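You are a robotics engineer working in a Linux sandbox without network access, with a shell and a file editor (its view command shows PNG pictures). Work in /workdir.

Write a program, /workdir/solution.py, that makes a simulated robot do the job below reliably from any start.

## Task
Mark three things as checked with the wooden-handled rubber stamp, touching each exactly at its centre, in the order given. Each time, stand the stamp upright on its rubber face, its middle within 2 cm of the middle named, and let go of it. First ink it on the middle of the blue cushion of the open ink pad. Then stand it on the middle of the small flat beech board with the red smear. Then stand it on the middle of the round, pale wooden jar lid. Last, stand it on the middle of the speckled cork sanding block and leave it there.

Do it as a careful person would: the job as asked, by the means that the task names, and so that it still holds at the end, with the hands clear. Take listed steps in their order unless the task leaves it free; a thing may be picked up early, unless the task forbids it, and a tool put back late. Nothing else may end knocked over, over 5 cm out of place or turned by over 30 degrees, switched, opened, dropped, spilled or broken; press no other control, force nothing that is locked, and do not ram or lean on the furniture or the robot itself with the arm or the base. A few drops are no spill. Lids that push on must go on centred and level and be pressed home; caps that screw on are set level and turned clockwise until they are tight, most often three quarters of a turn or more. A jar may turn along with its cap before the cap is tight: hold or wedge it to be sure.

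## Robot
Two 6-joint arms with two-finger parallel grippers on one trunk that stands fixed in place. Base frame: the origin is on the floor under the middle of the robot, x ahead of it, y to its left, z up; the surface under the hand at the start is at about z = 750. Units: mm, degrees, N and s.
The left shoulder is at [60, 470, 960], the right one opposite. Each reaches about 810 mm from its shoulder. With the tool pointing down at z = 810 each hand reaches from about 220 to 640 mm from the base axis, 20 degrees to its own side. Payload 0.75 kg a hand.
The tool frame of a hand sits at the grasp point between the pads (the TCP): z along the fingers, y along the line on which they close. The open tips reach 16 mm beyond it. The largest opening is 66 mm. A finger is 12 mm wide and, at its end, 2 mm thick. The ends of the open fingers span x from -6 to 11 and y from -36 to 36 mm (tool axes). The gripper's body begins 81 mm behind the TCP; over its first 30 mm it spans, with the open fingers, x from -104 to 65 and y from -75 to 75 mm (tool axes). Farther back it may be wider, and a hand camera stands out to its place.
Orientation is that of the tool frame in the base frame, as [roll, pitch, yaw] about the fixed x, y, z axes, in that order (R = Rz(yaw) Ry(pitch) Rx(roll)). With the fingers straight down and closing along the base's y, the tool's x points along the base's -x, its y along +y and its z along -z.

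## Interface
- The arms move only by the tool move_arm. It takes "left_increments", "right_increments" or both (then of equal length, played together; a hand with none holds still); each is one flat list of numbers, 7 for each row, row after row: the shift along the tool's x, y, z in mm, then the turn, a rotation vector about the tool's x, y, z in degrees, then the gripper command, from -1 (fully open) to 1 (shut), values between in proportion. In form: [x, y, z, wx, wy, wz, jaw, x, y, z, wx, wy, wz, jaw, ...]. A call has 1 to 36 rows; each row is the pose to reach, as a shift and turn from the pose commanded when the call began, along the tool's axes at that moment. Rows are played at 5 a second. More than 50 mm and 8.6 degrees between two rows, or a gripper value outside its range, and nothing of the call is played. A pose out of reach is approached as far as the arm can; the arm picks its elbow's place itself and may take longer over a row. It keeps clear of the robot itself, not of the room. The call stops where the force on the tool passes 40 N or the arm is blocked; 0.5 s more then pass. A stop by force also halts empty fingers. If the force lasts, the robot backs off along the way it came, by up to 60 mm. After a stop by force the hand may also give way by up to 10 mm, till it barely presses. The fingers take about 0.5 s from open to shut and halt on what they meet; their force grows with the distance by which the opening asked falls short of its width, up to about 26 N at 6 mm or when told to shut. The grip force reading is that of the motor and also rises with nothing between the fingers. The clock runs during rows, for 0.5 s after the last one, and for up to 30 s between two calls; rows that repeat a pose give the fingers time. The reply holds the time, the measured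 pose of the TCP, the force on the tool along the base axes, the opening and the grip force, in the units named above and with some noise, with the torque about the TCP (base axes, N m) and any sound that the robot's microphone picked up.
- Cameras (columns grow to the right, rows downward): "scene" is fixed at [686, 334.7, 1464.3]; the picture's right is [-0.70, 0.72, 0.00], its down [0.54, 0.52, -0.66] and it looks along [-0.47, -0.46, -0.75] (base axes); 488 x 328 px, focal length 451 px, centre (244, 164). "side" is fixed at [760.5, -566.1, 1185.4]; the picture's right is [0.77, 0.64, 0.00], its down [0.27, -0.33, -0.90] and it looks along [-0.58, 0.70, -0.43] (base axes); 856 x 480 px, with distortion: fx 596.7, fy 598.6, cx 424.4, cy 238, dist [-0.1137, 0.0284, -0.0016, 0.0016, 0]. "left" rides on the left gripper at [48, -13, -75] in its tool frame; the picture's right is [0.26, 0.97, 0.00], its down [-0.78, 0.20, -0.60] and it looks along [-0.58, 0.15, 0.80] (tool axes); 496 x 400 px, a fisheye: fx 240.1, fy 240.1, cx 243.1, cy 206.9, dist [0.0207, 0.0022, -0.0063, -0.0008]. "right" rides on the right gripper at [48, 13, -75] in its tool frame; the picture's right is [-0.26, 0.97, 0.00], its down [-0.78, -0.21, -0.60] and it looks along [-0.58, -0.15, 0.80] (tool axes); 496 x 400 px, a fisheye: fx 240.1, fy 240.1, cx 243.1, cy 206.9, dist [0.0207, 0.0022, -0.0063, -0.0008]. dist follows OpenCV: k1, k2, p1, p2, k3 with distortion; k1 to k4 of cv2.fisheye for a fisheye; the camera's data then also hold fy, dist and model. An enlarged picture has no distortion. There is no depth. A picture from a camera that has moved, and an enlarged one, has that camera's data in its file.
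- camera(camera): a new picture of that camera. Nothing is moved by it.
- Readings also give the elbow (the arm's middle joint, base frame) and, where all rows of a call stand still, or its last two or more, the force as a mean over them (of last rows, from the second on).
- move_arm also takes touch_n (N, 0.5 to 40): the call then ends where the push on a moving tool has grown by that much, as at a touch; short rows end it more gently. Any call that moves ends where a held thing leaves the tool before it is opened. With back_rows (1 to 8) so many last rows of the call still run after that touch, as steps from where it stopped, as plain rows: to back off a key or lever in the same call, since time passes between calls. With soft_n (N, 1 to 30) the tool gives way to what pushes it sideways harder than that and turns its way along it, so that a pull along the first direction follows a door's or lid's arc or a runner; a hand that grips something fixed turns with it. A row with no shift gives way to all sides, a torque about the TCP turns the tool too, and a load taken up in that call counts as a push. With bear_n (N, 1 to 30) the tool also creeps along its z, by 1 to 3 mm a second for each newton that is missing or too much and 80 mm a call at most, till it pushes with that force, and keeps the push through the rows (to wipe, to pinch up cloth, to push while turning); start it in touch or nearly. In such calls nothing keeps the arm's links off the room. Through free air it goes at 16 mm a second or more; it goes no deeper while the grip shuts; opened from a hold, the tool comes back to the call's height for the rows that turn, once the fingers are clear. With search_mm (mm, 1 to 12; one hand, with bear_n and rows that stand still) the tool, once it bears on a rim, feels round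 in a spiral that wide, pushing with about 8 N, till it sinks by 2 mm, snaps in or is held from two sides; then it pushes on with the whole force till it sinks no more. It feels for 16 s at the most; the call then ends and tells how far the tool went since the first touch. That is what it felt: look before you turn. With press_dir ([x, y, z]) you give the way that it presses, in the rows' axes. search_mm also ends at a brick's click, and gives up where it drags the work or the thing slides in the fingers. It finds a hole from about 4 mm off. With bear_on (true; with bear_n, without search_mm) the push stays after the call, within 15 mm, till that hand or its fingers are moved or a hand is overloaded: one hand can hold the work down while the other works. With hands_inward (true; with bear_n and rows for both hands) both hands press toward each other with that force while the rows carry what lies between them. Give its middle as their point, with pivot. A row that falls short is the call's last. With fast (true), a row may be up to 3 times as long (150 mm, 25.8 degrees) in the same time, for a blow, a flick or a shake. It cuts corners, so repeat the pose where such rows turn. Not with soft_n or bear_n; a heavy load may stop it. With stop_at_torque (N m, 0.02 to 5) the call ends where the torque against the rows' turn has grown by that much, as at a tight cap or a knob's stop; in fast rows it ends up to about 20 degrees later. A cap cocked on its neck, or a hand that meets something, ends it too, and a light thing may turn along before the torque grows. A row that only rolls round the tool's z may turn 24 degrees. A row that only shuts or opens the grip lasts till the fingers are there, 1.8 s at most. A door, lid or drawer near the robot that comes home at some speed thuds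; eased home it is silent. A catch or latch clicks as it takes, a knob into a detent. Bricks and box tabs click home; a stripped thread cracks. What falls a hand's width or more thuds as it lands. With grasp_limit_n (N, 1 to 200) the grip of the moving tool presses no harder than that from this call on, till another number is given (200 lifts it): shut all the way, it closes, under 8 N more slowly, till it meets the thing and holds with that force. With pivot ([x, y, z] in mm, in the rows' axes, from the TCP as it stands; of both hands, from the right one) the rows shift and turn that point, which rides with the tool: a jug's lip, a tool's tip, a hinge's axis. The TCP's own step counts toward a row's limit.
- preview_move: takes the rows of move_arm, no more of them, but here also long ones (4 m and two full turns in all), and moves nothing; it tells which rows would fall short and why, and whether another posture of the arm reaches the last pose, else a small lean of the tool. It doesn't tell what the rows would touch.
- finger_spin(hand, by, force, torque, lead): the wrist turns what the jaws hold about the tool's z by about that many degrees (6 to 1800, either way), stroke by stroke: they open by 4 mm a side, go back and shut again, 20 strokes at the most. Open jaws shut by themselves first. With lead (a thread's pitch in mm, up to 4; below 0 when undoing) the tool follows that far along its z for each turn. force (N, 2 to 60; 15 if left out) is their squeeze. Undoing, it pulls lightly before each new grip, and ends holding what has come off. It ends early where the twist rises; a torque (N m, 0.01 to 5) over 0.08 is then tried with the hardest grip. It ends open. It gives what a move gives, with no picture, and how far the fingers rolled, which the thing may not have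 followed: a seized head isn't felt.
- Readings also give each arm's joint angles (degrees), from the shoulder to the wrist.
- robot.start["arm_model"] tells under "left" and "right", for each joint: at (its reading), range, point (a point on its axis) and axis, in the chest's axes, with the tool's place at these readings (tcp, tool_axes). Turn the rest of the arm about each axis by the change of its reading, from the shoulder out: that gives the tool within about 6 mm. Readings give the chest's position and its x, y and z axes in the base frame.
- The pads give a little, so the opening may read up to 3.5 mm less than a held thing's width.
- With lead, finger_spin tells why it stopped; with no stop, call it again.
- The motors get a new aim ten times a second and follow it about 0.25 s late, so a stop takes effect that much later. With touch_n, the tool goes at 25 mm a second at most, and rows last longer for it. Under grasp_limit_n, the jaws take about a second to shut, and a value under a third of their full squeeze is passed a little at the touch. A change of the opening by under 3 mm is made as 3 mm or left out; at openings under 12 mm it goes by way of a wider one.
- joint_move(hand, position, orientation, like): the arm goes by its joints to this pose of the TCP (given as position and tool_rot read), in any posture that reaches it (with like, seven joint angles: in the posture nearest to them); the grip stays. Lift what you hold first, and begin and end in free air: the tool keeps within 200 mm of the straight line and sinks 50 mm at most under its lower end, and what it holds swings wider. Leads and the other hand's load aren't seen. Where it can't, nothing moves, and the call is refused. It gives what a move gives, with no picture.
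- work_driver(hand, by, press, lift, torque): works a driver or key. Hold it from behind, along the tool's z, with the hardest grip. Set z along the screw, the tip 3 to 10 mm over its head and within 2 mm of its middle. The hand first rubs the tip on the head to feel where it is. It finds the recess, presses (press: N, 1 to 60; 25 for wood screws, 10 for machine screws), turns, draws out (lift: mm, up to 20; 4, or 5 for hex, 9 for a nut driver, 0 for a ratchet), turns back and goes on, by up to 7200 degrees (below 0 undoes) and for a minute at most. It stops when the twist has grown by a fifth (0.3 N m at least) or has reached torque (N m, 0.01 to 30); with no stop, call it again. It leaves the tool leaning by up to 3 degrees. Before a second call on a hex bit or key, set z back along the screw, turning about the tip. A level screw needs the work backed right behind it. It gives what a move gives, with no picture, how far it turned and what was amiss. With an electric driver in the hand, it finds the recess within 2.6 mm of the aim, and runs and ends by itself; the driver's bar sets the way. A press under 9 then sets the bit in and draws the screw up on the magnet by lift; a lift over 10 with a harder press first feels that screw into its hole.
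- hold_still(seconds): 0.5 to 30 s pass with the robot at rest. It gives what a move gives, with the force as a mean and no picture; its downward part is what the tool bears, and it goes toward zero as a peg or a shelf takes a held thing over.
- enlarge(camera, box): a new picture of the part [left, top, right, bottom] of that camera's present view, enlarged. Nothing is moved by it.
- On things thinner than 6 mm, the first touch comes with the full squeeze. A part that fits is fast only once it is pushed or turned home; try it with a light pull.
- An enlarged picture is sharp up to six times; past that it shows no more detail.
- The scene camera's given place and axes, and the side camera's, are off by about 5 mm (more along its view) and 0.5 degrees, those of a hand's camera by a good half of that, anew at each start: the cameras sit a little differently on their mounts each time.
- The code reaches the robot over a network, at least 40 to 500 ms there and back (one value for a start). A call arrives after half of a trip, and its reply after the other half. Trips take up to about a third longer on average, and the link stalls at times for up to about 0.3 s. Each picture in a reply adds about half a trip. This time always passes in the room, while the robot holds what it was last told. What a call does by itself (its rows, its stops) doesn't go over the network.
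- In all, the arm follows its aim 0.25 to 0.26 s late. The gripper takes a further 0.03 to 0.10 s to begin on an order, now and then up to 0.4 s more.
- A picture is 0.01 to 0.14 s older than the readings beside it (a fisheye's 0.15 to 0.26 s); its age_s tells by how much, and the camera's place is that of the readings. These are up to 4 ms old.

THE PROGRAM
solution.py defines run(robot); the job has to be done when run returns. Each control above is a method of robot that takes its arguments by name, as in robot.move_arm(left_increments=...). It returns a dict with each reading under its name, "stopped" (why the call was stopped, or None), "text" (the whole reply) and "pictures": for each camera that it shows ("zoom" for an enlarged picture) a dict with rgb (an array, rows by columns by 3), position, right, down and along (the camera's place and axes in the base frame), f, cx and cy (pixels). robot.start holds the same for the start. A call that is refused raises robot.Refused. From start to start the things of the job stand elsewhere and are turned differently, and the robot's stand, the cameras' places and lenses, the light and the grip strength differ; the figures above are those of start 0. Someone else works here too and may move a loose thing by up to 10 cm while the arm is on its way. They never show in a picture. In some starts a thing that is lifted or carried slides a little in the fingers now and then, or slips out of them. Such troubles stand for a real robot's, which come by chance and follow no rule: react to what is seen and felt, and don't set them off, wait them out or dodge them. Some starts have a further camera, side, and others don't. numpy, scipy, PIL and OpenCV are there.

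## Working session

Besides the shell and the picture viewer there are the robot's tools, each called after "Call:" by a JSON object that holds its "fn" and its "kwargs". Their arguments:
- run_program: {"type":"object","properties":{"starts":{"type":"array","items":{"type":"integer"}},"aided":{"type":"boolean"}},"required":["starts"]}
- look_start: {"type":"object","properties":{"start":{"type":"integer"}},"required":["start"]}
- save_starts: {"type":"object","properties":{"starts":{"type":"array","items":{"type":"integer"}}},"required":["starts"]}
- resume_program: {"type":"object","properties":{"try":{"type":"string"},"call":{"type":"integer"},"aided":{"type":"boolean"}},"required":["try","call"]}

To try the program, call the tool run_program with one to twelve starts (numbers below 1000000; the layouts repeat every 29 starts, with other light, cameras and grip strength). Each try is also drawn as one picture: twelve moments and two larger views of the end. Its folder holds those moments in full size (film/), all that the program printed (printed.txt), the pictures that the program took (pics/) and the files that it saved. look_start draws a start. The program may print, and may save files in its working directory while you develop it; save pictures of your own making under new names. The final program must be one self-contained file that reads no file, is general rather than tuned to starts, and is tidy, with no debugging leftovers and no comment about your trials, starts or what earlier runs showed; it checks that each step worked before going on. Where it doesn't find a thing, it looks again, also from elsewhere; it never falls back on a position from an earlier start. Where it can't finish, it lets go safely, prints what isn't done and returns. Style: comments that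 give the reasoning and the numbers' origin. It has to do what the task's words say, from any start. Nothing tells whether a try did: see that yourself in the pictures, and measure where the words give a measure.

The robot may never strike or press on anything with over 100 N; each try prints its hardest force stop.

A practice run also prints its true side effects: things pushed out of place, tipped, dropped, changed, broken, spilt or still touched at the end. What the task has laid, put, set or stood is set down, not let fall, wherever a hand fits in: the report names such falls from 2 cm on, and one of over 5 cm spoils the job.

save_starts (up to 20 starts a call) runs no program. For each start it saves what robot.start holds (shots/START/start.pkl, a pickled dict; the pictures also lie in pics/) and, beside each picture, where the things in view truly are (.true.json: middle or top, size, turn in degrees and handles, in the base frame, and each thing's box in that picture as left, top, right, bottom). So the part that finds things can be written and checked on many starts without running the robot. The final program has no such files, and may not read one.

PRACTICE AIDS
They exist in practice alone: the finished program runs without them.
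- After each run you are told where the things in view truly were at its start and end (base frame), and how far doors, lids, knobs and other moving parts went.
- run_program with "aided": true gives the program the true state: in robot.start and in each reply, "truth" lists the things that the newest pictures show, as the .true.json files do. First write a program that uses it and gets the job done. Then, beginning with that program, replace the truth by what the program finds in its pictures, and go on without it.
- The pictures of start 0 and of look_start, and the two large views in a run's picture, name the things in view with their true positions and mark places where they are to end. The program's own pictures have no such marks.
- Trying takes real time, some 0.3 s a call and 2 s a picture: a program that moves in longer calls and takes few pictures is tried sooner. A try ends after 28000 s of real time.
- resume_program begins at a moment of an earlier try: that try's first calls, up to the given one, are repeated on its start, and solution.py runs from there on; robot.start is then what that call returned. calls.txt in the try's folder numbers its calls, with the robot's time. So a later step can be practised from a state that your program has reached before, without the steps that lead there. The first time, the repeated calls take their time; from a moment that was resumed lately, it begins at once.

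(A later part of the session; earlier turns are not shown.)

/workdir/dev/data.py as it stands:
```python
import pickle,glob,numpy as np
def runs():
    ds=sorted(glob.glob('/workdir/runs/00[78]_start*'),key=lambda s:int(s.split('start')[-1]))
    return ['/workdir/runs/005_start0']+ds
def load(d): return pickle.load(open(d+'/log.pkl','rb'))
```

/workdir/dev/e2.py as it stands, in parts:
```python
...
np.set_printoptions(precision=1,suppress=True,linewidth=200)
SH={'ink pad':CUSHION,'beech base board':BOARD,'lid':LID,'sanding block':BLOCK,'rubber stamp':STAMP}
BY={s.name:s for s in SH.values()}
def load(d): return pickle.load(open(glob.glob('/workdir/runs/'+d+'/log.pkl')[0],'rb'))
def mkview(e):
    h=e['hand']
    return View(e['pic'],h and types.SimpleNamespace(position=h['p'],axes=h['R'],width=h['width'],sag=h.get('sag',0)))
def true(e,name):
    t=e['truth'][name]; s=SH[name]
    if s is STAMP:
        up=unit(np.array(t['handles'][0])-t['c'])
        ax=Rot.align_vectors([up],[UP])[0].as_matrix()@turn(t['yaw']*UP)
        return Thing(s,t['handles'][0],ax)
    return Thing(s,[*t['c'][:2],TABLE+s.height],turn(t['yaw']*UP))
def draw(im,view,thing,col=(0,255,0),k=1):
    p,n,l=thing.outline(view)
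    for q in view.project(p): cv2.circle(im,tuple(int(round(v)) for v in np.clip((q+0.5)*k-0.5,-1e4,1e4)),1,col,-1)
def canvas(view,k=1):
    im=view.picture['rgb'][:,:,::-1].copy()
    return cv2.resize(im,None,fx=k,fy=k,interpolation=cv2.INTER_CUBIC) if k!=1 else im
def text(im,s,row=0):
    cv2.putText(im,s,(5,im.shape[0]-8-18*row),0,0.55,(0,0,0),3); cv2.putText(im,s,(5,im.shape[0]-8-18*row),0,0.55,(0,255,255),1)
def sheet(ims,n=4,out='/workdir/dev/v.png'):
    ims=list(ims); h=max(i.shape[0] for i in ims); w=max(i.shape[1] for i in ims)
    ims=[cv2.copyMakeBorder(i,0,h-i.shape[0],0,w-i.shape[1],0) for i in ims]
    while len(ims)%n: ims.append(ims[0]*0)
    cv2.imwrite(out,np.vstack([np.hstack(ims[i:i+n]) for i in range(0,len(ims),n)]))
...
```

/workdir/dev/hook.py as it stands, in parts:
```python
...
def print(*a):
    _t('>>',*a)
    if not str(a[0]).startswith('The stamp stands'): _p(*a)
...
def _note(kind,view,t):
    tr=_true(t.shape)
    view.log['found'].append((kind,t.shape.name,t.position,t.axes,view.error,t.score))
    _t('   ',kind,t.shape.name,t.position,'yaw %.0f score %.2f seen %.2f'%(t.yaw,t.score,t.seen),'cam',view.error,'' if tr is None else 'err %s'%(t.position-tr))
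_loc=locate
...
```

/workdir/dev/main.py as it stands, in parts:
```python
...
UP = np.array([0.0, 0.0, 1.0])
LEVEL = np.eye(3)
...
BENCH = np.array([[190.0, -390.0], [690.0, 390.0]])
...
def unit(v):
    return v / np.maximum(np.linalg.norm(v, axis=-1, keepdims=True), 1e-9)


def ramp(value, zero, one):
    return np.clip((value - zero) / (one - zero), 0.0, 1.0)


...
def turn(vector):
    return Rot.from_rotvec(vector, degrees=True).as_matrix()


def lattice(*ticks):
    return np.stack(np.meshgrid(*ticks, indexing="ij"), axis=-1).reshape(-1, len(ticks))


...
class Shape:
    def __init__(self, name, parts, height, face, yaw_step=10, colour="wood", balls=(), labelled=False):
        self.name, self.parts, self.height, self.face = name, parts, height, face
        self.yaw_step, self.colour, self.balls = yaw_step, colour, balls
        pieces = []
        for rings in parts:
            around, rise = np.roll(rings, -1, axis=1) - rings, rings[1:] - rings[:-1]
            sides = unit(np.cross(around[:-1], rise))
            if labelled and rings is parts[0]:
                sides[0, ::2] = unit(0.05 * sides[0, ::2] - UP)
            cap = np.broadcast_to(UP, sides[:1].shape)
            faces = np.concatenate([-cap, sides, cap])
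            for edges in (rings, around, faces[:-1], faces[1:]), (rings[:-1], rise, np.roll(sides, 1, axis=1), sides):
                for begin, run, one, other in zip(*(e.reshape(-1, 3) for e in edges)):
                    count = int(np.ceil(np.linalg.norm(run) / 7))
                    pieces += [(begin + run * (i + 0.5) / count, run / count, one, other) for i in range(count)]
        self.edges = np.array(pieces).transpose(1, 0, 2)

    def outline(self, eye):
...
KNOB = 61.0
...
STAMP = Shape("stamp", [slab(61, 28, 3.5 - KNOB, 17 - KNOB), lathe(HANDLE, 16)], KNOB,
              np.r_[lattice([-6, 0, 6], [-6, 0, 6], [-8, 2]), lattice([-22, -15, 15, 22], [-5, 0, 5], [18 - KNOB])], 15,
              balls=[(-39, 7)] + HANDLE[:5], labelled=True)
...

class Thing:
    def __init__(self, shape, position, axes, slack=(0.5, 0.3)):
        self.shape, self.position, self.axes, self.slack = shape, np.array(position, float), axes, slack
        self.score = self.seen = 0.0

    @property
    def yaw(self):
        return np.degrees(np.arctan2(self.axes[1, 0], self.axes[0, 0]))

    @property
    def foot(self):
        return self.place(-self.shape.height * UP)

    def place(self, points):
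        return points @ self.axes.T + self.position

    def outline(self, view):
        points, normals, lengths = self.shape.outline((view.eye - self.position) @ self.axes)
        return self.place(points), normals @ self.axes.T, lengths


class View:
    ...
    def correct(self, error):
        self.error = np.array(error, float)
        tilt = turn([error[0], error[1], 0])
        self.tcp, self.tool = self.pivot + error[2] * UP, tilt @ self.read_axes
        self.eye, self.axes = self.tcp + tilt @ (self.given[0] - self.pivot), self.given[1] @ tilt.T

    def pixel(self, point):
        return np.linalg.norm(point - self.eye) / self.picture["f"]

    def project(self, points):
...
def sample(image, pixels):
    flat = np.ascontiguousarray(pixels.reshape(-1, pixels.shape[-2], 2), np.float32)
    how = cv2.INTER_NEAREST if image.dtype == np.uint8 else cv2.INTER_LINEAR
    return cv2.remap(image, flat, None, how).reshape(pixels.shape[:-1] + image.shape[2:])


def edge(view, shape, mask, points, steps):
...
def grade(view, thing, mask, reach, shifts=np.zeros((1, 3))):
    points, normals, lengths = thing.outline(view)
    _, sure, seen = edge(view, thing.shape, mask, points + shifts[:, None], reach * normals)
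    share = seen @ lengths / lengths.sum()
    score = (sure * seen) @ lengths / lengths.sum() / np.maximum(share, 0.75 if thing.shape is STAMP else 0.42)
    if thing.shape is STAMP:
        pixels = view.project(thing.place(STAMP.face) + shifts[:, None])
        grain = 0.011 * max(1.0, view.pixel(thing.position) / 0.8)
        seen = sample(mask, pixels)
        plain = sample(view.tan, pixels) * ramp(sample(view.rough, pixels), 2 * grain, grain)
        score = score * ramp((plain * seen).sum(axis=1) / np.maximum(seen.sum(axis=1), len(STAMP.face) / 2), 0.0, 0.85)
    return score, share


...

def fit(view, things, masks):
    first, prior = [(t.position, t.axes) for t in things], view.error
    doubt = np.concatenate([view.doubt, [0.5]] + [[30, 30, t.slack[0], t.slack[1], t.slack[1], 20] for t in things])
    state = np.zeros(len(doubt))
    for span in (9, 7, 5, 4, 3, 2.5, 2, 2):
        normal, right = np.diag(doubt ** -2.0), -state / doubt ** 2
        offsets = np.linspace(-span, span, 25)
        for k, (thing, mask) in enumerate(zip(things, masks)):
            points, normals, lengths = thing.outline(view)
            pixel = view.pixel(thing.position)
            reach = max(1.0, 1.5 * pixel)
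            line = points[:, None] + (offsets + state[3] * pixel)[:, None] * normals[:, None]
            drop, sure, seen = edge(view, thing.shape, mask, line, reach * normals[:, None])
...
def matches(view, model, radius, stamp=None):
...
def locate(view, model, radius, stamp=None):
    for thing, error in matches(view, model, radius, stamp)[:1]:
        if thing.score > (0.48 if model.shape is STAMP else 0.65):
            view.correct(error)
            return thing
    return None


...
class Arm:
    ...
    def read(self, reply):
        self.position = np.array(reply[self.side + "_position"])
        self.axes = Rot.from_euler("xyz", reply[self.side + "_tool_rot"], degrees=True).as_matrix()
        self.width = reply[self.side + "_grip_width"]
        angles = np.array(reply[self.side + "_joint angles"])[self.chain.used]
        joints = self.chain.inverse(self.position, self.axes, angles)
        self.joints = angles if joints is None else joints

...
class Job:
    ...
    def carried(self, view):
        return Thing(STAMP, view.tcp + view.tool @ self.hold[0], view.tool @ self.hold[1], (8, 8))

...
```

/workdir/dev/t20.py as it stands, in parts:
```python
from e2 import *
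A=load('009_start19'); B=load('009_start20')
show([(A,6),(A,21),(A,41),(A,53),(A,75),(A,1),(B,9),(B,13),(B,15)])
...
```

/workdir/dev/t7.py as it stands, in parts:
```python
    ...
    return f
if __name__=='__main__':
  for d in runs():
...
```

View /workdir/dev/v.png

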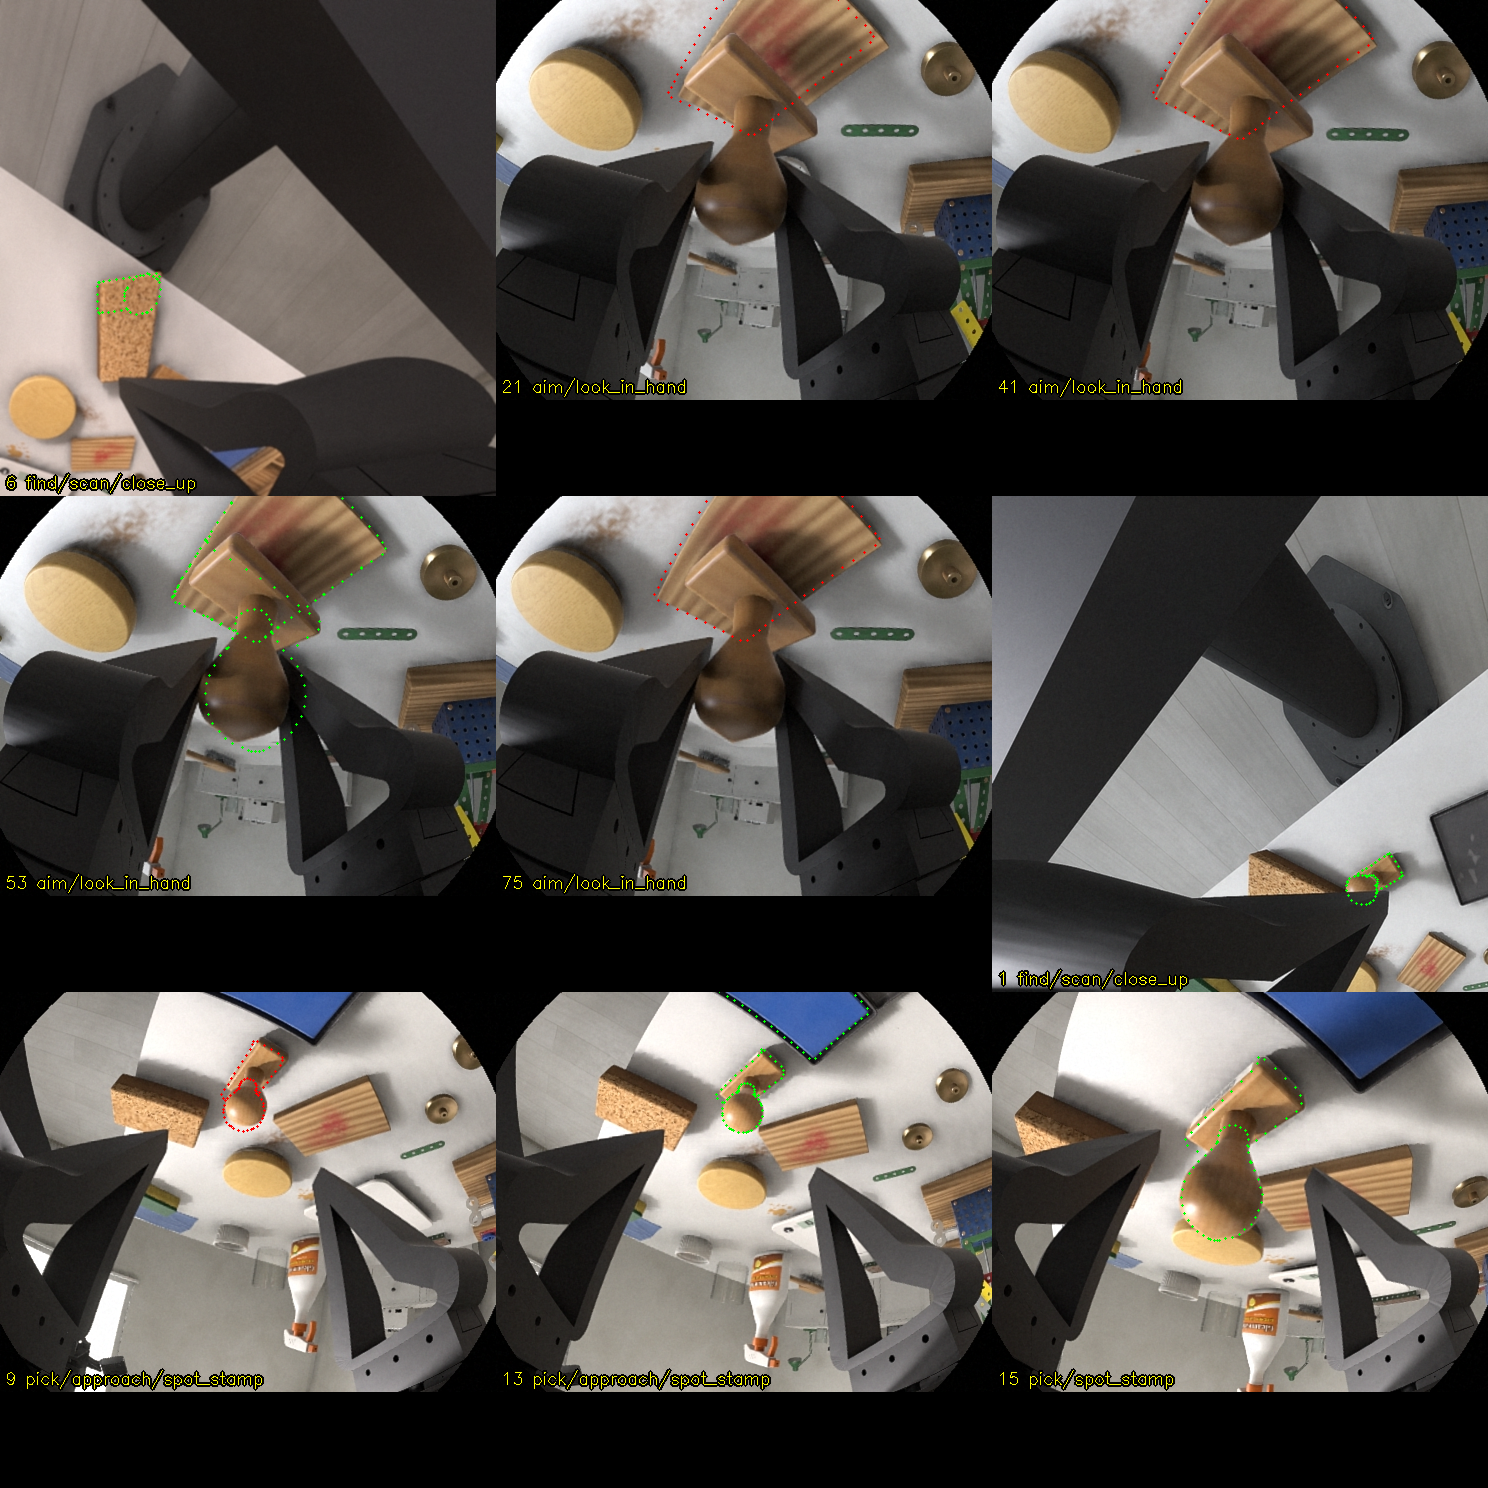

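```bash
cd /workdir/dev && cat > t21.py <<'EOF'
from e2 import *
A=load('009_start19'); B=load('009_start20')
ims=[]
for L,i in ((B,9),(B,13),(B,15),(A,21),(A,53),(A,12)):
    e=L[i]; v=mkview(e); t=true(e,'rubber stamp')
    if i in (21,53): t.slack=(2,2)
    fit(v,[t],[v.open])
    p,n,l=t.outline(v); reach=max(1.3,2*v.pixel(t.position))
    drop,sure,seen=edge(v,STAMP,v.open,p[None],reach*n)
    px=v.project(t.place(STAMP.face))[None]
    print(i,'score %.2f'%t.score,'edge %.2f'%((sure*seen)[0]@l/(seen[0]@l)),'seen %.2f'%t.seen,'tan %.2f'%sample(v.tan,px).mean(),'rough',sample(v.rough,px).round(3).mean(), t.position-true(e,'rubber stamp').position, t.axes[:,2]*57.3)
    k=4; im=canvas(v,k)
    q=v.project(p)
    for a,s,m in zip(q,sure[0],seen[0]): cv2.circle(im,tuple(int(x) for x in (a+.5)*k),3,(255,0,0) if not m else (0,int(255*s),int(255*(1-s))),-1)
    for a,s in zip(px[0],sample(v.tan,px)[0]): cv2.drawMarker(im,tuple(int(x) for x in (a+.5)*k),(0,int(255*s),int(255*(1-s))),0,6)
    c=((q.min(0)+q.max(0))/2*k).astype(int); h=max(260,int((q.max(0)-q.min(0)).max()*k*0.55))
    im=cv2.copyMakeBorder(im,h,h,h,h,0)[c[1]:c[1]+2*h,c[0]:c[0]+2*h]
    ims.append(cv2.resize(im,(520,520),interpolation=cv2.INTER_AREA))
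sheet(ims,3)
EOF
python3 t21.py
```

```text
9 score 0.47 edge 0.77 seen 1.00 tan 0.97 rough 0.0218 [-4.1  9.5 -0. ] [-0.   0.  57.3]
13 score 0.49 edge 0.81 seen 1.00 tan 0.99 rough 0.019566664 [-2.8  6.7 -0. ] [-0.  -0.  57.3]
15 score 0.61 edge 0.68 seen 1.00 tan 1.00 rough 0.013300001 [-2.9 -0.8 -0. ] [-0.  -0.  57.3]
21 score 0.79 edge 0.79 seen 0.78 tan 0.99 rough 0.0068000006 [-2.8  2.4  0.4] [ 0.1  0.1 57.3]
53 score 0.61 edge 0.61 seen 0.79 tan 0.99 rough 0.008933334 [-5.7  4.9  0.7] [ 0.3  0.7 57.3]
12 score 0.85 edge 0.88 seen 1.00 tan 1.00 rough 0.010033331 [-0.4  1.7  0. ] [-0.  -0.  57.3]
```

View /workdir/dev/v.png

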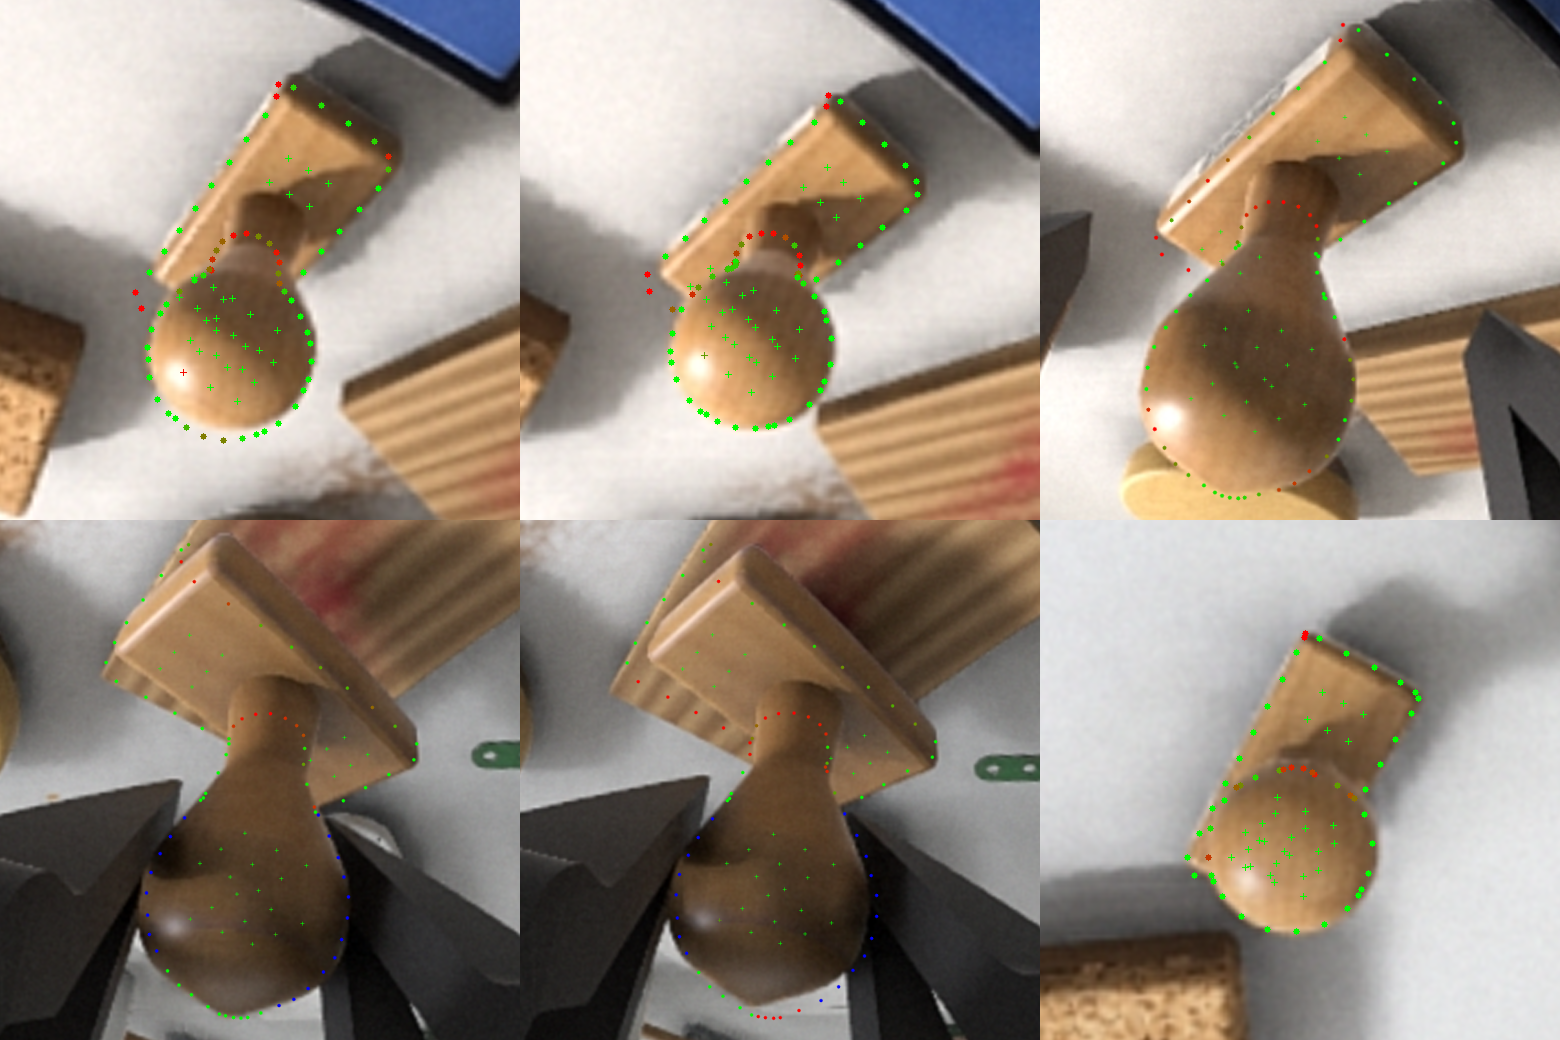

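```bash
cd /workdir/dev && python3 - <<'EOF'
from e2 import *
import collections
for d in ['005_start0','007_start1','008_start13']:
    L=load(d); print(d,len(L),collections.Counter(e['tag'] for e in L), L[0].keys(), L[0]['hand'] and L[0]['hand'].keys())
print([ (e['tag']) for e in L])
EOF
du -sh /workdir/runs; df -h /workdir | tail -1
```

```text
005_start0 44 Counter({'placed': 8, 'survey': 4, 'far': 4, 'near': 4, 'around': 4, 'shut': 4, 'standoff': 4, 'over': 4, 'down': 4, 'left': 4}) dict_keys(['tag', 'cam', 'pic', 'truth', 'seen', 'hand']) dict_keys(['side', 'p', 'R', 'width'])
007_start1 44 Counter({'placed': 8, 'survey': 4, 'far': 4, 'near': 4, 'around': 4, 'shut': 4, 'standoff': 4, 'over': 4, 'down': 4, 'left': 4}) dict_keys(['tag', 'cam', 'pic', 'truth', 'seen', 'hand']) dict_keys(['side', 'p', 'R', 'width'])
008_start13 44 Counter({'placed': 8, 'survey': 4, 'far': 4, 'near': 4, 'around': 4, 'shut': 4, 'standoff': 4, 'over': 4, 'down': 4, 'left': 4}) dict_keys(['tag', 'cam', 'pic', 'truth', 'seen', 'hand']) dict_keys(['side', 'p', 'R', 'width'])
['survey', 'survey', 'survey', 'survey', 'far', 'near', 'around', 'shut', 'standoff', 'over', 'down', 'left', 'placed', 'placed', 'far', 'near', 'around', 'shut', 'standoff', 'over', 'down', 'left', 'placed', 'placed', 'far', 'near', 'around', 'shut', 'standoff', 'over', 'down', 'left', 'placed', 'placed', 'far', 'near', 'around', 'shut', 'standoff', 'over', 'down', 'left', 'placed', 'placed']
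1.1G	/workdir/runs
/dev/vda        252G  2.8G   79G   4% /
```

```bash
cd /workdir/dev && python3 - <<'EOF'
import re
s=open('main.py').read()
s=s.replace("""            faces = np.concatenate([-cap, sides, cap])
""","""            faces = np.concatenate([-cap if rings is parts[0] else sides[:1], sides, cap])
""")
open('main.py','w').write(s)
EOF
cat > t22.py <<'EOF'
from e2 import *
import main, multiprocessing as mp, data
cv2.setNumThreads(1)
def feats(v,t):
    p,n,l=t.outline(v); reach=max(1.3,2*v.pixel(t.position))
    drop,sure,seen=edge(v,STAMP,v.open,p[None],reach*n)
    px=v.project(t.place(STAMP.face))[None]
    return dict(edge=(sure*seen)[0]@l/l.sum(),share=seen[0]@l/l.sum(),tan=sample(v.tan,px)[0],rough=sample(v.rough,px)[0],seen=sample(v.open,px)[0],pix=v.pixel(t.position),
       blob=sample(v.blob,px)[0],score=t.score,pos=t.position,axes=t.axes,err=v.error)
def one(d):
    L=data.load(d); out=[]
    for i,e in enumerate(L):
        tag=e['tag']
        if not e['hand'] or e['hand']['width']<60 or 'rubber stamp' not in e['truth']: continue
        v=mkview(e); t0=true(e,'rubber stamp')
        gx,gy=cv2.Sobel(v.fine,-1,1,0)/8,cv2.Sobel(v.fine,-1,0,1)/8
        a,b,c=(cv2.GaussianBlur(x,(0,0),2) for x in (gx*gx,gx*gy,gy*gy))
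        v.blob=np.sqrt(np.maximum((a+c)/2-np.hypot((a-c)/2,b),0))
        c=[]
        models=[(Thing(STAMP,np.r_[BENCH.mean(0),811],LEVEL),390)]
        if t0.position[2]>815: models.append((Thing(STAMP,t0.position,LEVEL),70))
        for m,r in models:
            for t,err in matches(v,m,r):
                b=v.error; v.correct(err); f=feats(v,t); v.correct(b)
                f['off']=np.linalg.norm((t.position-t0.position)[:2]); f['dz']=t.position[2]-t0.position[2]; c.append(f)
        out.append(dict(d=d,i=i,tag=tag,c=c,cam=e['pic'].get('model')))
    return out
if __name__=='__main__':
    with mp.Pool(2) as P: R=sum(P.map(one,data.runs()+sorted(glob.glob('/workdir/runs/009_start*'))),[])
    pickle.dump(R,open('t22.pkl','wb')); print(len(R))
EOF
time python3 t22.py
```

```text
410
real	3m37.807s
user	6m4.060s
sys	0m0.925s
```

```bash
cd /workdir/dev && cat > t23.py <<'EOF'
from e2 import *
R=pickle.load(open('t22.pkl','rb'))
def base(f): return f['edge']/max(f['share'],0.75)
def avg(f,x): return (x*f['seen']).sum()/max(f['seen'].sum(),len(x)/2)
def cur(f,g0=0.011,top=0.85,lo=0):
    g=g0*max(1,f['pix']/0.8); return base(f)*ramp(avg(f,f['tan']*ramp(f['rough'],2*g,g)),lo,top)
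def blob(f,g0=0.002,top=0.85,lo=0,p=0):
    g=g0*max(1,f['pix']/0.8)**p; return base(f)*ramp(avg(f,f['tan']*ramp(f['blob'],2*g,g)),lo,top)
V={'cur':cur,'none':base,'tanonly':lambda f:base(f)*ramp(avg(f,f['tan']),0,.85),'top.7':lambda f:cur(f,top=.7),'top.7lo.1':lambda f:cur(f,top=.7,lo=.1),'g.014':lambda f:cur(f,.014),
 'blob.002':blob,'blob.003':lambda f:blob(f,.003),'blob.004':lambda f:blob(f,.004),'blob.003p':lambda f:blob(f,.003,p=1),'blob.005':lambda f:blob(f,.005)}
for name,F in V.items():
    for grp in ('close','survey'):
        T=[];Fa=[]
        for r in R:
            sv=r['tag']=='survey' or 'scan' in r['tag']
            if sv!=(grp=='survey'): continue
            t=[F(f) for f in r['c'] if f['off']<(25 if sv else 14) and abs(f['dz'])<8]; fa=[F(f) for f in r['c'] if f['off']>(40 if sv else 20)]
            if t or not sv: T.append(max(t+[0]))
            Fa.append(max(fa+[0]))
        print('%-10s %-6s'%(name,grp),'true',np.sort(T)[:6].round(2).tolist(),'p5 %.2f med %.2f'%tuple(np.percentile(T,[5,50])),'false',np.sort(Fa)[::-1][:6].round(2).tolist(),'p95 %.2f'%np.percentile(Fa,95))
EOF
python3 t23.py
```

```text
cur        close  true [0.0, 0.0, 0.0, 0.0, 0.0, 0.0] p5 0.58 med 0.77 false [0.92, 0.89, 0.82, 0.72, 0.7, 0.7] p95 0.59
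cur        survey true [0.34, 0.36, 0.41, 0.44, 0.44, 0.45] p5 0.40 med 0.73 false [0.69, 0.68, 0.68, 0.64, 0.63, 0.61] p95 0.64
none       close  true [0.0, 0.0, 0.0, 0.0, 0.0, 0.0] p5 0.65 med 0.79 false [0.92, 0.89, 0.88, 0.8, 0.73, 0.7] p95 0.64
none       survey true [0.59, 0.59, 0.62, 0.62, 0.68, 0.68] p5 0.61 med 0.89 false [0.69, 0.69, 0.68, 0.68, 0.68, 0.67] p95 0.68
tanonly    close  true [0.0, 0.0, 0.0, 0.0, 0.0, 0.0] p5 0.65 med 0.79 false [0.92, 0.89, 0.88, 0.8, 0.73, 0.7] p95 0.64
tanonly    survey true [0.41, 0.46, 0.49, 0.58, 0.62, 0.64] p5 0.48 med 0.89 false [0.69, 0.69, 0.68, 0.68, 0.67, 0.67] p95 0.68
top.7      close  true [0.0, 0.0, 0.0, 0.0, 0.0, 0.0] p5 0.64 med 0.78 false [0.92, 0.89, 0.88, 0.8, 0.73, 0.7] p95 0.64
top.7      survey true [0.41, 0.44, 0.49, 0.54, 0.54, 0.55] p5 0.49 med 0.84 false [0.69, 0.69, 0.68, 0.68, 0.67, 0.67] p95 0.68
top.7lo.1  close  true [0.0, 0.0, 0.0, 0.0, 0.0, 0.0] p5 0.64 med 0.78 false [0.92, 0.89, 0.88, 0.8, 0.73, 0.7] p95 0.64
top.7lo.1  survey true [0.37, 0.41, 0.48, 0.48, 0.52, 0.53] p5 0.47 med 0.84 false [0.69, 0.69, 0.68, 0.68, 0.67, 0.67] p95 0.68
g.014      close  true [0.0, 0.0, 0.0, 0.0, 0.0, 0.0] p5 0.63 med 0.78 false [0.92, 0.89, 0.88, 0.73, 0.71, 0.7] p95 0.62
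g.014      survey true [0.41, 0.41, 0.42, 0.46, 0.48, 0.5] p5 0.42 med 0.84 false [0.69, 0.69, 0.68, 0.68, 0.67, 0.67] p95 0.68
blob.002   close  true [0.0, 0.0, 0.0, 0.0, 0.0, 0.0] p5 0.15 med 0.60 false [0.89, 0.61, 0.59, 0.59, 0.58, 0.58] p95 0.51
blob.002   survey true [0.0, 0.0, 0.0, 0.0, 0.0, 0.0] p5 0.00 med 0.06 false [0.62, 0.61, 0.56, 0.49, 0.48, 0.46] p95 0.49
blob.003   close  true [0.0, 0.0, 0.0, 0.0, 0.0, 0.0] p5 0.47 med 0.75 false [0.89, 0.88, 0.77, 0.7, 0.68, 0.67] p95 0.56
blob.003   survey true [0.0, 0.03, 0.05, 0.06, 0.06, 0.06] p5 0.05 med 0.29 false [0.69, 0.61, 0.6, 0.56, 0.5, 0.5] p95 0.56
blob.004   close  true [0.0, 0.0, 0.0, 0.0, 0.0, 0.0] p5 0.63 med 0.78 false [0.92, 0.89, 0.88, 0.73, 0.72, 0.7] p95 0.61
blob.004   survey true [0.06, 0.1, 0.2, 0.25, 0.27, 0.29] p5 0.18 med 0.50 false [0.69, 0.61, 0.6, 0.56, 0.54, 0.52] p95 0.56
blob.003p  close  true [0.0, 0.0, 0.0, 0.0, 0.0, 0.0] p5 0.48 med 0.75 false [0.89, 0.88, 0.77, 0.7, 0.68, 0.68] p95 0.59
blob.003p  survey true [0.11, 0.18, 0.19, 0.28, 0.31, 0.35] p5 0.19 med 0.55 false [0.69, 0.61, 0.6, 0.59, 0.58, 0.57] p95 0.59
blob.005   close  true [0.0, 0.0, 0.0, 0.0, 0.0, 0.0] p5 0.64 med 0.79 false [0.92, 0.89, 0.88, 0.77, 0.73, 0.7] p95 0.61
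blob.005   survey true [0.17, 0.3, 0.32, 0.37, 0.4, 0.4] p5 0.32 med 0.65 false [0.69, 0.61, 0.61, 0.6, 0.57, 0.56] p95 0.60
```

```bash
cd /workdir/dev && cat > t24.py <<'EOF'
from e2 import *
import data
R=pickle.load(open('t22.pkl','rb'))
def base(f): return f['edge']/max(f['share'],0.75)
def avg(f,x): return (x*f['seen']).sum()/max(f['seen'].sum(),len(x)/2)
def cur(f,g0=0.011,top=0.85,lo=0):
    g=g0*max(1,f['pix']/0.8); return base(f)*ramp(avg(f,f['tan']*ramp(f['rough'],2*g,g)),lo,top)
rows=[]
for r in R:
    sv=r['tag']=='survey' or 'scan' in r['tag']
    t=[cur(f) for f in r['c'] if f['off']<(25 if sv else 14) and abs(f['dz'])<8]
    if not sv and max(t+[0])<0.55: print('LOW',r['d'][-12:],r['i'],r['tag'],np.round(t,2),[(round(cur(f),2),round(f['off']),round(f['dz'])) for f in r['c'] if cur(f)>.45])
    for f in r['c']:
        if f['off']>(40 if sv else 20): rows.append((cur(f),r,f))
rows.sort(key=lambda x:-x[0]); ims=[]
for s,r,f in rows[:24]:
    e=data.load(r['d'])[r['i']]; v=mkview(e); v.correct(f['err']); k=2; im=canvas(v,k); t=Thing(STAMP,f['pos'],f['axes']); draw(im,v,t,k=k)
    c=(v.project(t.position-20*UP)*k).astype(int); h=130
    im=cv2.copyMakeBorder(im,h,h,h,h,0)[c[1]:c[1]+2*h,c[0]:c[0]+2*h].copy(); im=cv2.resize(im,(260,260))
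    text(im,'%.2f sh%.2f off%.0f px%.1f'%(s,f['share'],f['off'],f['pix'])); text(im,'%s %d %s'%(r['d'].split('_')[-1],r['i'],r['tag'][-8:]),1); ims.append(im)
sheet(ims,6)
EOF
python3 t24.py
```

```text
LOW s/007_start4 34 far [] [(np.float64(0.7), 413, -25), (np.float64(0.67), 371, -25), (np.float64(0.63), 10, -25), (np.float64(0.6), 391, -25), (np.float64(0.68), 15, 0)]
LOW s/007_start5 31 left [] [(np.float64(0.53), 52, -25), (np.float64(0.46), 23, -25), (np.float64(0.82), 17, 0), (np.float64(0.45), 16, 0)]
LOW s/007_start6 14 far [] [(np.float64(0.89), 17, -14), (np.float64(0.88), 17, -14), (np.float64(0.87), 17, -14), (np.float64(0.52), 42, -14), (np.float64(0.89), 17, 0), (np.float64(0.89), 17, 0), (np.float64(0.88), 17, 0), (np.float64(0.73), 20, 0)]
LOW s/007_start6 15 near [] [(np.float64(0.85), 17, -14), (np.float64(0.85), 16, -14), (np.float64(0.85), 16, -14), (np.float64(0.47), 56, -14), (np.float64(0.91), 16, 0), (np.float64(0.91), 16, 0), (np.float64(0.91), 16, 0)]
LOW s/007_start6 16 around [] [(np.float64(0.79), 19, -14), (np.float64(0.78), 18, -14), (np.float64(0.72), 20, -14), (np.float64(0.47), 55, -14), (np.float64(0.94), 15, 0), (np.float64(0.94), 15, 0), (np.float64(0.92), 15, 0), (np.float64(0.5), 39, 0)]
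LOW s/007_start6 21 left [] [(np.float64(0.78), 15, -12), (np.float64(0.78), 14, -12), (np.float64(0.5), 57, -12), (np.float64(0.87), 15, 0), (np.float64(0.86), 14, 0), (np.float64(0.7), 17, 0)]
LOW s/007_start7 34 far [0.5 0.5] [(np.float64(0.54), 13, -25), (np.float64(0.52), 5, 0), (np.float64(0.51), 8, 0)]
LOW s/007_start8 4 far [] [(np.float64(0.82), 20, 0)]
LOW s/007_start8 5 near [] [(np.float64(0.92), 21, 0)]
LOW s/007_start8 6 around [] [(np.float64(0.89), 21, 0), (np.float64(0.57), 16, 0), (np.float64(0.45), 31, 0)]
LOW /008_start14 34 far [0.5 0.4] [(np.float64(0.59), 11, -25), (np.float64(0.52), 8, 0)]
LOW /008_start14 35 near [0.5] [(np.float64(0.47), 12, -25), (np.float64(0.53), 7, 0)]
LOW /009_start20 9 pick/approach/spot_stamp [0.5 0.5] [(np.float64(0.52), 10, 0), (np.float64(0.5), 10, 0)]
LOW /009_start20 13 pick/approach/spot_stamp [0.5 0.5] [(np.float64(0.51), 8, 0), (np.float64(0.46), 5, 0)]
```

View /workdir/dev/v.png

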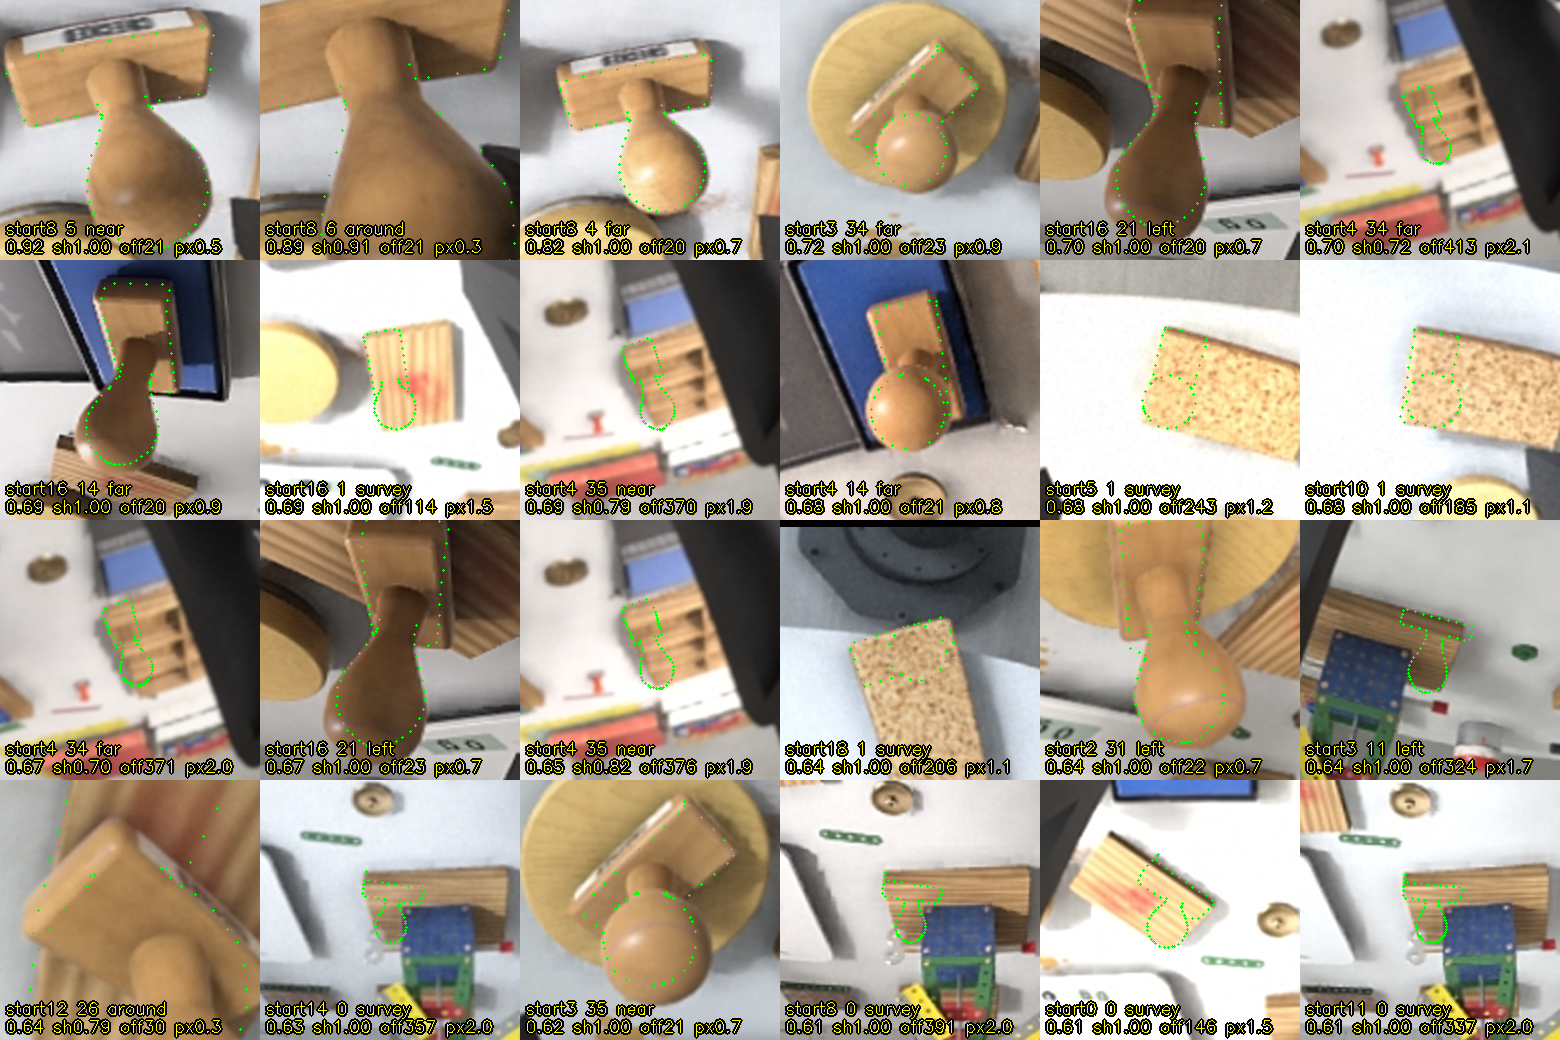

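```bash
cd /workdir/dev && cat > t25.py <<'EOF'
from e2 import *
R=pickle.load(open('t22.pkl','rb'))
def base(f): return f['edge']/max(f['share'],0.75)
def avg(f,x): return (x*f['seen']).sum()/max(f['seen'].sum(),len(x)/2)
def cur(f,g0=0.011,top=0.85,lo=0):
    g=g0*max(1,f['pix']/0.8); return base(f)*ramp(avg(f,f['tan']*ramp(f['rough'],2*g,g)),lo,top)
V={'cur':cur,'none':base,'tanonly':lambda f:base(f)*ramp(avg(f,f['tan']),0,.85),'top.7':lambda f:cur(f,top=.7),'top.7lo.1':lambda f:cur(f,top=.7,lo=.1),'top.6':lambda f:cur(f,top=.6),'g.014':lambda f:cur(f,.014)}
for name,F in V.items():
        T=[];Fa=[]
        for r in R:
            sv=r['tag']=='survey' or 'scan' in r['tag']
            t=[F(f) for f in r['c'] if f['off']<25 and abs(f['dz'])<8]; fa=[F(f) for f in r['c'] if f['off']>60 and f['pix']<1.05]
            if not sv: T.append(max(t+[0]))
            Fa.append(max(fa+[0]))
        print('%-10s'%(name),'true',np.sort(T)[:8].round(2).tolist(),'p5 %.2f med %.2f'%tuple(np.percentile(T,[5,50])),'false',np.sort(Fa)[::-1][:8].round(2).tolist(),'p95 %.2f'%np.percentile(Fa,95))
EOF
python3 t25.py
```

```text
cur        true [0.51, 0.52, 0.52, 0.52, 0.53, 0.56, 0.56, 0.57] p5 0.64 med 0.78 false [0.56, 0.53, 0.51, 0.51, 0.5, 0.49, 0.47, 0.46] p95 0.40
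none       true [0.52, 0.52, 0.53, 0.61, 0.62, 0.62, 0.64, 0.64] p5 0.66 med 0.79 false [0.66, 0.66, 0.6, 0.59, 0.58, 0.54, 0.54, 0.53] p95 0.47
tanonly    true [0.52, 0.52, 0.53, 0.61, 0.61, 0.62, 0.64, 0.64] p5 0.66 med 0.79 false [0.66, 0.62, 0.6, 0.59, 0.58, 0.54, 0.53, 0.52] p95 0.47
top.7      true [0.52, 0.52, 0.53, 0.61, 0.62, 0.62, 0.62, 0.63] p5 0.66 med 0.79 false [0.66, 0.54, 0.54, 0.51, 0.51, 0.5, 0.5, 0.5] p95 0.42
top.7lo.1  true [0.52, 0.52, 0.53, 0.58, 0.59, 0.61, 0.62, 0.62] p5 0.66 med 0.79 false [0.66, 0.54, 0.53, 0.51, 0.51, 0.5, 0.5, 0.5] p95 0.41
top.6      true [0.52, 0.52, 0.53, 0.61, 0.62, 0.62, 0.64, 0.64] p5 0.66 med 0.79 false [0.66, 0.59, 0.58, 0.54, 0.51, 0.51, 0.5, 0.5] p95 0.44
g.014      true [0.52, 0.52, 0.53, 0.58, 0.58, 0.61, 0.62, 0.62] p5 0.65 med 0.79 false [0.66, 0.55, 0.55, 0.54, 0.51, 0.51, 0.5, 0.5] p95 0.41
```

```bash
cd /workdir/dev && python3 - <<'EOF'
s=open('main.py').read()
s=s.replace("def __init__(self, shape, position, axes, slack=(0.5, 0.3)):","def __init__(self, shape, position, axes, slack=STANDING):")
s=s.replace("""

class Thing:""","""STANDING = (30, 30, 0.5, 0.3, 0.3, 20)
GRIPPED = (1.5, 1.5, 1.5, 1, 1, 3)


class Thing:""")
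s=s.replace("def fit(view, things, masks):","def fit(view, things, masks, first_span=9.0):")
s=s.replace("[[30, 30, t.slack[0], t.slack[1], t.slack[1], 20] for t in things]","[t.slack for t in things]")
s=s.replace("for span in (9, 7, 5, 4, 3, 2.5, 2, 2):","for span in np.minimum([9, 7, 5, 4, 3, 2.5, 2, 2], first_span):")
s=s.replace("view.tool @ self.hold[1], (8, 8))","view.tool @ self.hold[1], GRIPPED)")
s=s.replace("len(STAMP.face) / 2), 0.0, 0.85)","len(STAMP.face) / 2), 0.0, 0.75)")
open('main.py','w').write(s)
EOF
cat > t26.py <<'EOF'
from e2 import *
import data, multiprocessing as mp
cv2.setNumThreads(1)
ORDER=['ink pad','beech base board','lid','sanding block']
def carried(v,hold): return Thing(STAMP,v.tcp+v.tool@hold[0],v.tool@hold[1],GRIPPED)
def rel(v,t): return (t.position-v.tcp)@v.tool, v.tool.T@t.axes
def inhand(v,hold,pen=1.0,span=3,reach=2.0):
    held=carried(v,hold); err=v.error; tries=[]
    ahead=unit(np.cross(v.tool[:,1],UP))
    slides=lattice([0,-3,3,-6,6],[0,3,-3,-6,-9,-12,-15])
    shifts=slides@np.array([ahead,UP])
    for swing in np.arange(-40,41,5):
        t=Thing(STAMP,held.position,turn(swing*v.tool[:,1])@held.axes,GRIPPED)
        sc,_=grade(v,t,v.open,reach,shifts)
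        sc=sc-pen*0.12*np.tanh(np.sqrt((slides**2).sum(1)+swing**2)/10)
        t.position=t.position+shifts[sc.argmax()]; tries.append((sc.max(),t))
    t=max(tries,key=lambda x:x[0])[1]
    if span: fit(v,[t],[v.open],span)
    h=rel(v,t); v.correct(err); return h,t.score
def foot(h): return h[0]-KNOB*h[1][:,2]
def one(d):
    L=data.load(d); out=[]; rng=np.random.default_rng(1); leg=-1
    for i,e in enumerate(L):
        if e['tag']=='around':
            leg+=1; v=mkview(e); t0=true(e,'rubber stamp'); t=locate(v,t0,27); k=(t.position-v.tcp)@v.tool
            hold=(k*[1,0,1],v.tool.T@t.axes); sag=v.error[2]
        if e['tag']=='over':
            e['hand']['sag']=sag; v=mkview(e); r=dict(d=d,i=i)
            tg=true(e,ORDER[leg]); ts=true(e,'rubber stamp')
            v2=mkview(e); T=locate(v2,tg,45,carried(v2,hold))
            def miss(h): return np.nan if T is None else np.linalg.norm(((carried(v2,h).foot-T.position)-(ts.foot-tg.position))[:2])
            r['prior']=miss(hold)
            t=carried(v,hold); err=v.error; fit(v,[t],[v.open],3); h=rel(v,t); v.correct(err); r['narrow']=miss(h); r['nscore']=t.score
            for pen in (0.5,1,2):
                h,s=inhand(v,hold,pen); r['grid%g'%pen]=miss(h)
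                for nm,sw,sl in (('sw12',rng.choice([-12,12]),0),('sl7',0,7),('both',rng.choice([-20,20]),5)):
                    ph=(hold[0]+sl*UP@v.tool,turn([0,sw,0])@hold[1]); h2,s=inhand(v,ph,pen); r['%s_%g'%(nm,pen)]=miss(h2); r['%s_%g_3d'%(nm,pen)]=np.linalg.norm(foot(h2)-foot(h))
            out.append(r)
    return out
if __name__=='__main__':
    with mp.Pool(2) as P: R=sum(P.map(one,data.runs()),[])
    for k in list(R[0])[2:]:
        x=np.array([r[k] for r in R]); print('%-12s'%k,'nan',np.isnan(x).sum(),'min %.2f med %.2f p90 %.1f'%tuple(np.nanpercentile(x,[0,50,90])),np.sort(x[~np.isnan(x)])[-5:])
EOF
time python3 t26.py
```

```text
prior        nan 4 min 0.04 med 3.23 p90 6.8 [ 7.2  8.1  8.3  9.7 10.9]
narrow       nan 4 min 0.36 med 2.20 p90 4.4 [ 5.4  5.8  5.8  7.5 11.3]
nscore       nan 0 min 0.49 med 0.76 p90 0.9 [0.9 0.9 0.9 0.9 0.9]
grid0.5      nan 4 min 0.54 med 2.92 p90 7.8 [ 9.1 10.1 11.4 11.5 21.4]
sw12_0.5     nan 4 min 0.44 med 3.12 p90 7.6 [ 9.2 11.3 11.5 11.6 12.6]
sw12_0.5_3d  nan 0 min 0.19 med 1.85 p90 6.4 [ 8.4 11.4 11.6 18.1 18.3]
sl7_0.5      nan 4 min 0.50 med 2.98 p90 7.3 [10.4 11.1 11.5 12.4 13.7]
sl7_0.5_3d   nan 0 min 0.05 med 1.90 p90 7.7 [10.3 10.8 12.2 13.6 22.8]
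both_0.5     nan 4 min 0.50 med 2.89 p90 7.2 [11.7 12.9 16.1 16.4 19.2]
both_0.5_3d  nan 0 min 0.07 med 1.71 p90 5.6 [ 8.4  9.7 10.5 10.9 24.6]
grid1        nan 4 min 0.56 med 2.88 p90 6.2 [ 8.1 10.1 11.4 11.5 21.4]
sw12_1       nan 4 min 0.57 med 3.00 p90 8.6 [10.1 11.8 12.2 13.1 19.6]
sw12_1_3d    nan 0 min 0.25 med 2.14 p90 6.5 [11.3 11.4 11.7 11.7 16.2]
sl7_1        nan 4 min 0.53 med 2.98 p90 7.2 [10.4 11.1 11.5 12.4 13.7]
sl7_1_3d     nan 0 min 0.09 med 1.90 p90 6.7 [ 7.5 10.3 12.2 21.1 22.8]
both_1       nan 4 min 0.50 med 2.89 p90 8.4 [11.9 12.9 13.6 16.1 19.2]
both_1_3d    nan 0 min 0.07 med 2.13 p90 6.6 [10.5 10.7 10.9 11.4 24.6]
grid2        nan 4 min 0.56 med 2.44 p90 5.8 [ 8.   8.1 10.1 11.4 11.5]
sw12_2       nan 4 min 0.06 med 3.09 p90 11.7 [12.1 12.5 13.9 14.  15.7]
sw12_2_3d    nan 0 min 0.18 med 2.29 p90 9.4 [12.7 12.9 16.2 17.7 26. ]
sl7_2        nan 4 min 0.53 med 3.09 p90 6.8 [ 7.7  8.9  9.5 11.1 11.6]
sl7_2_3d     nan 0 min 0.07 med 2.08 p90 6.9 [ 7.5  8.5  8.9 10.9 22.8]
both_2       nan 4 min 0.50 med 2.97 p90 11.9 [16.1 16.4 18.7 19.2 20.8]
both_2_3d    nan 0 min 0.07 med 2.58 p90 10.4 [14.9 15.2 19.1 21.3 25.8]
real	0m17.446s
user	0m32.464s
sys	0m0.558s
```

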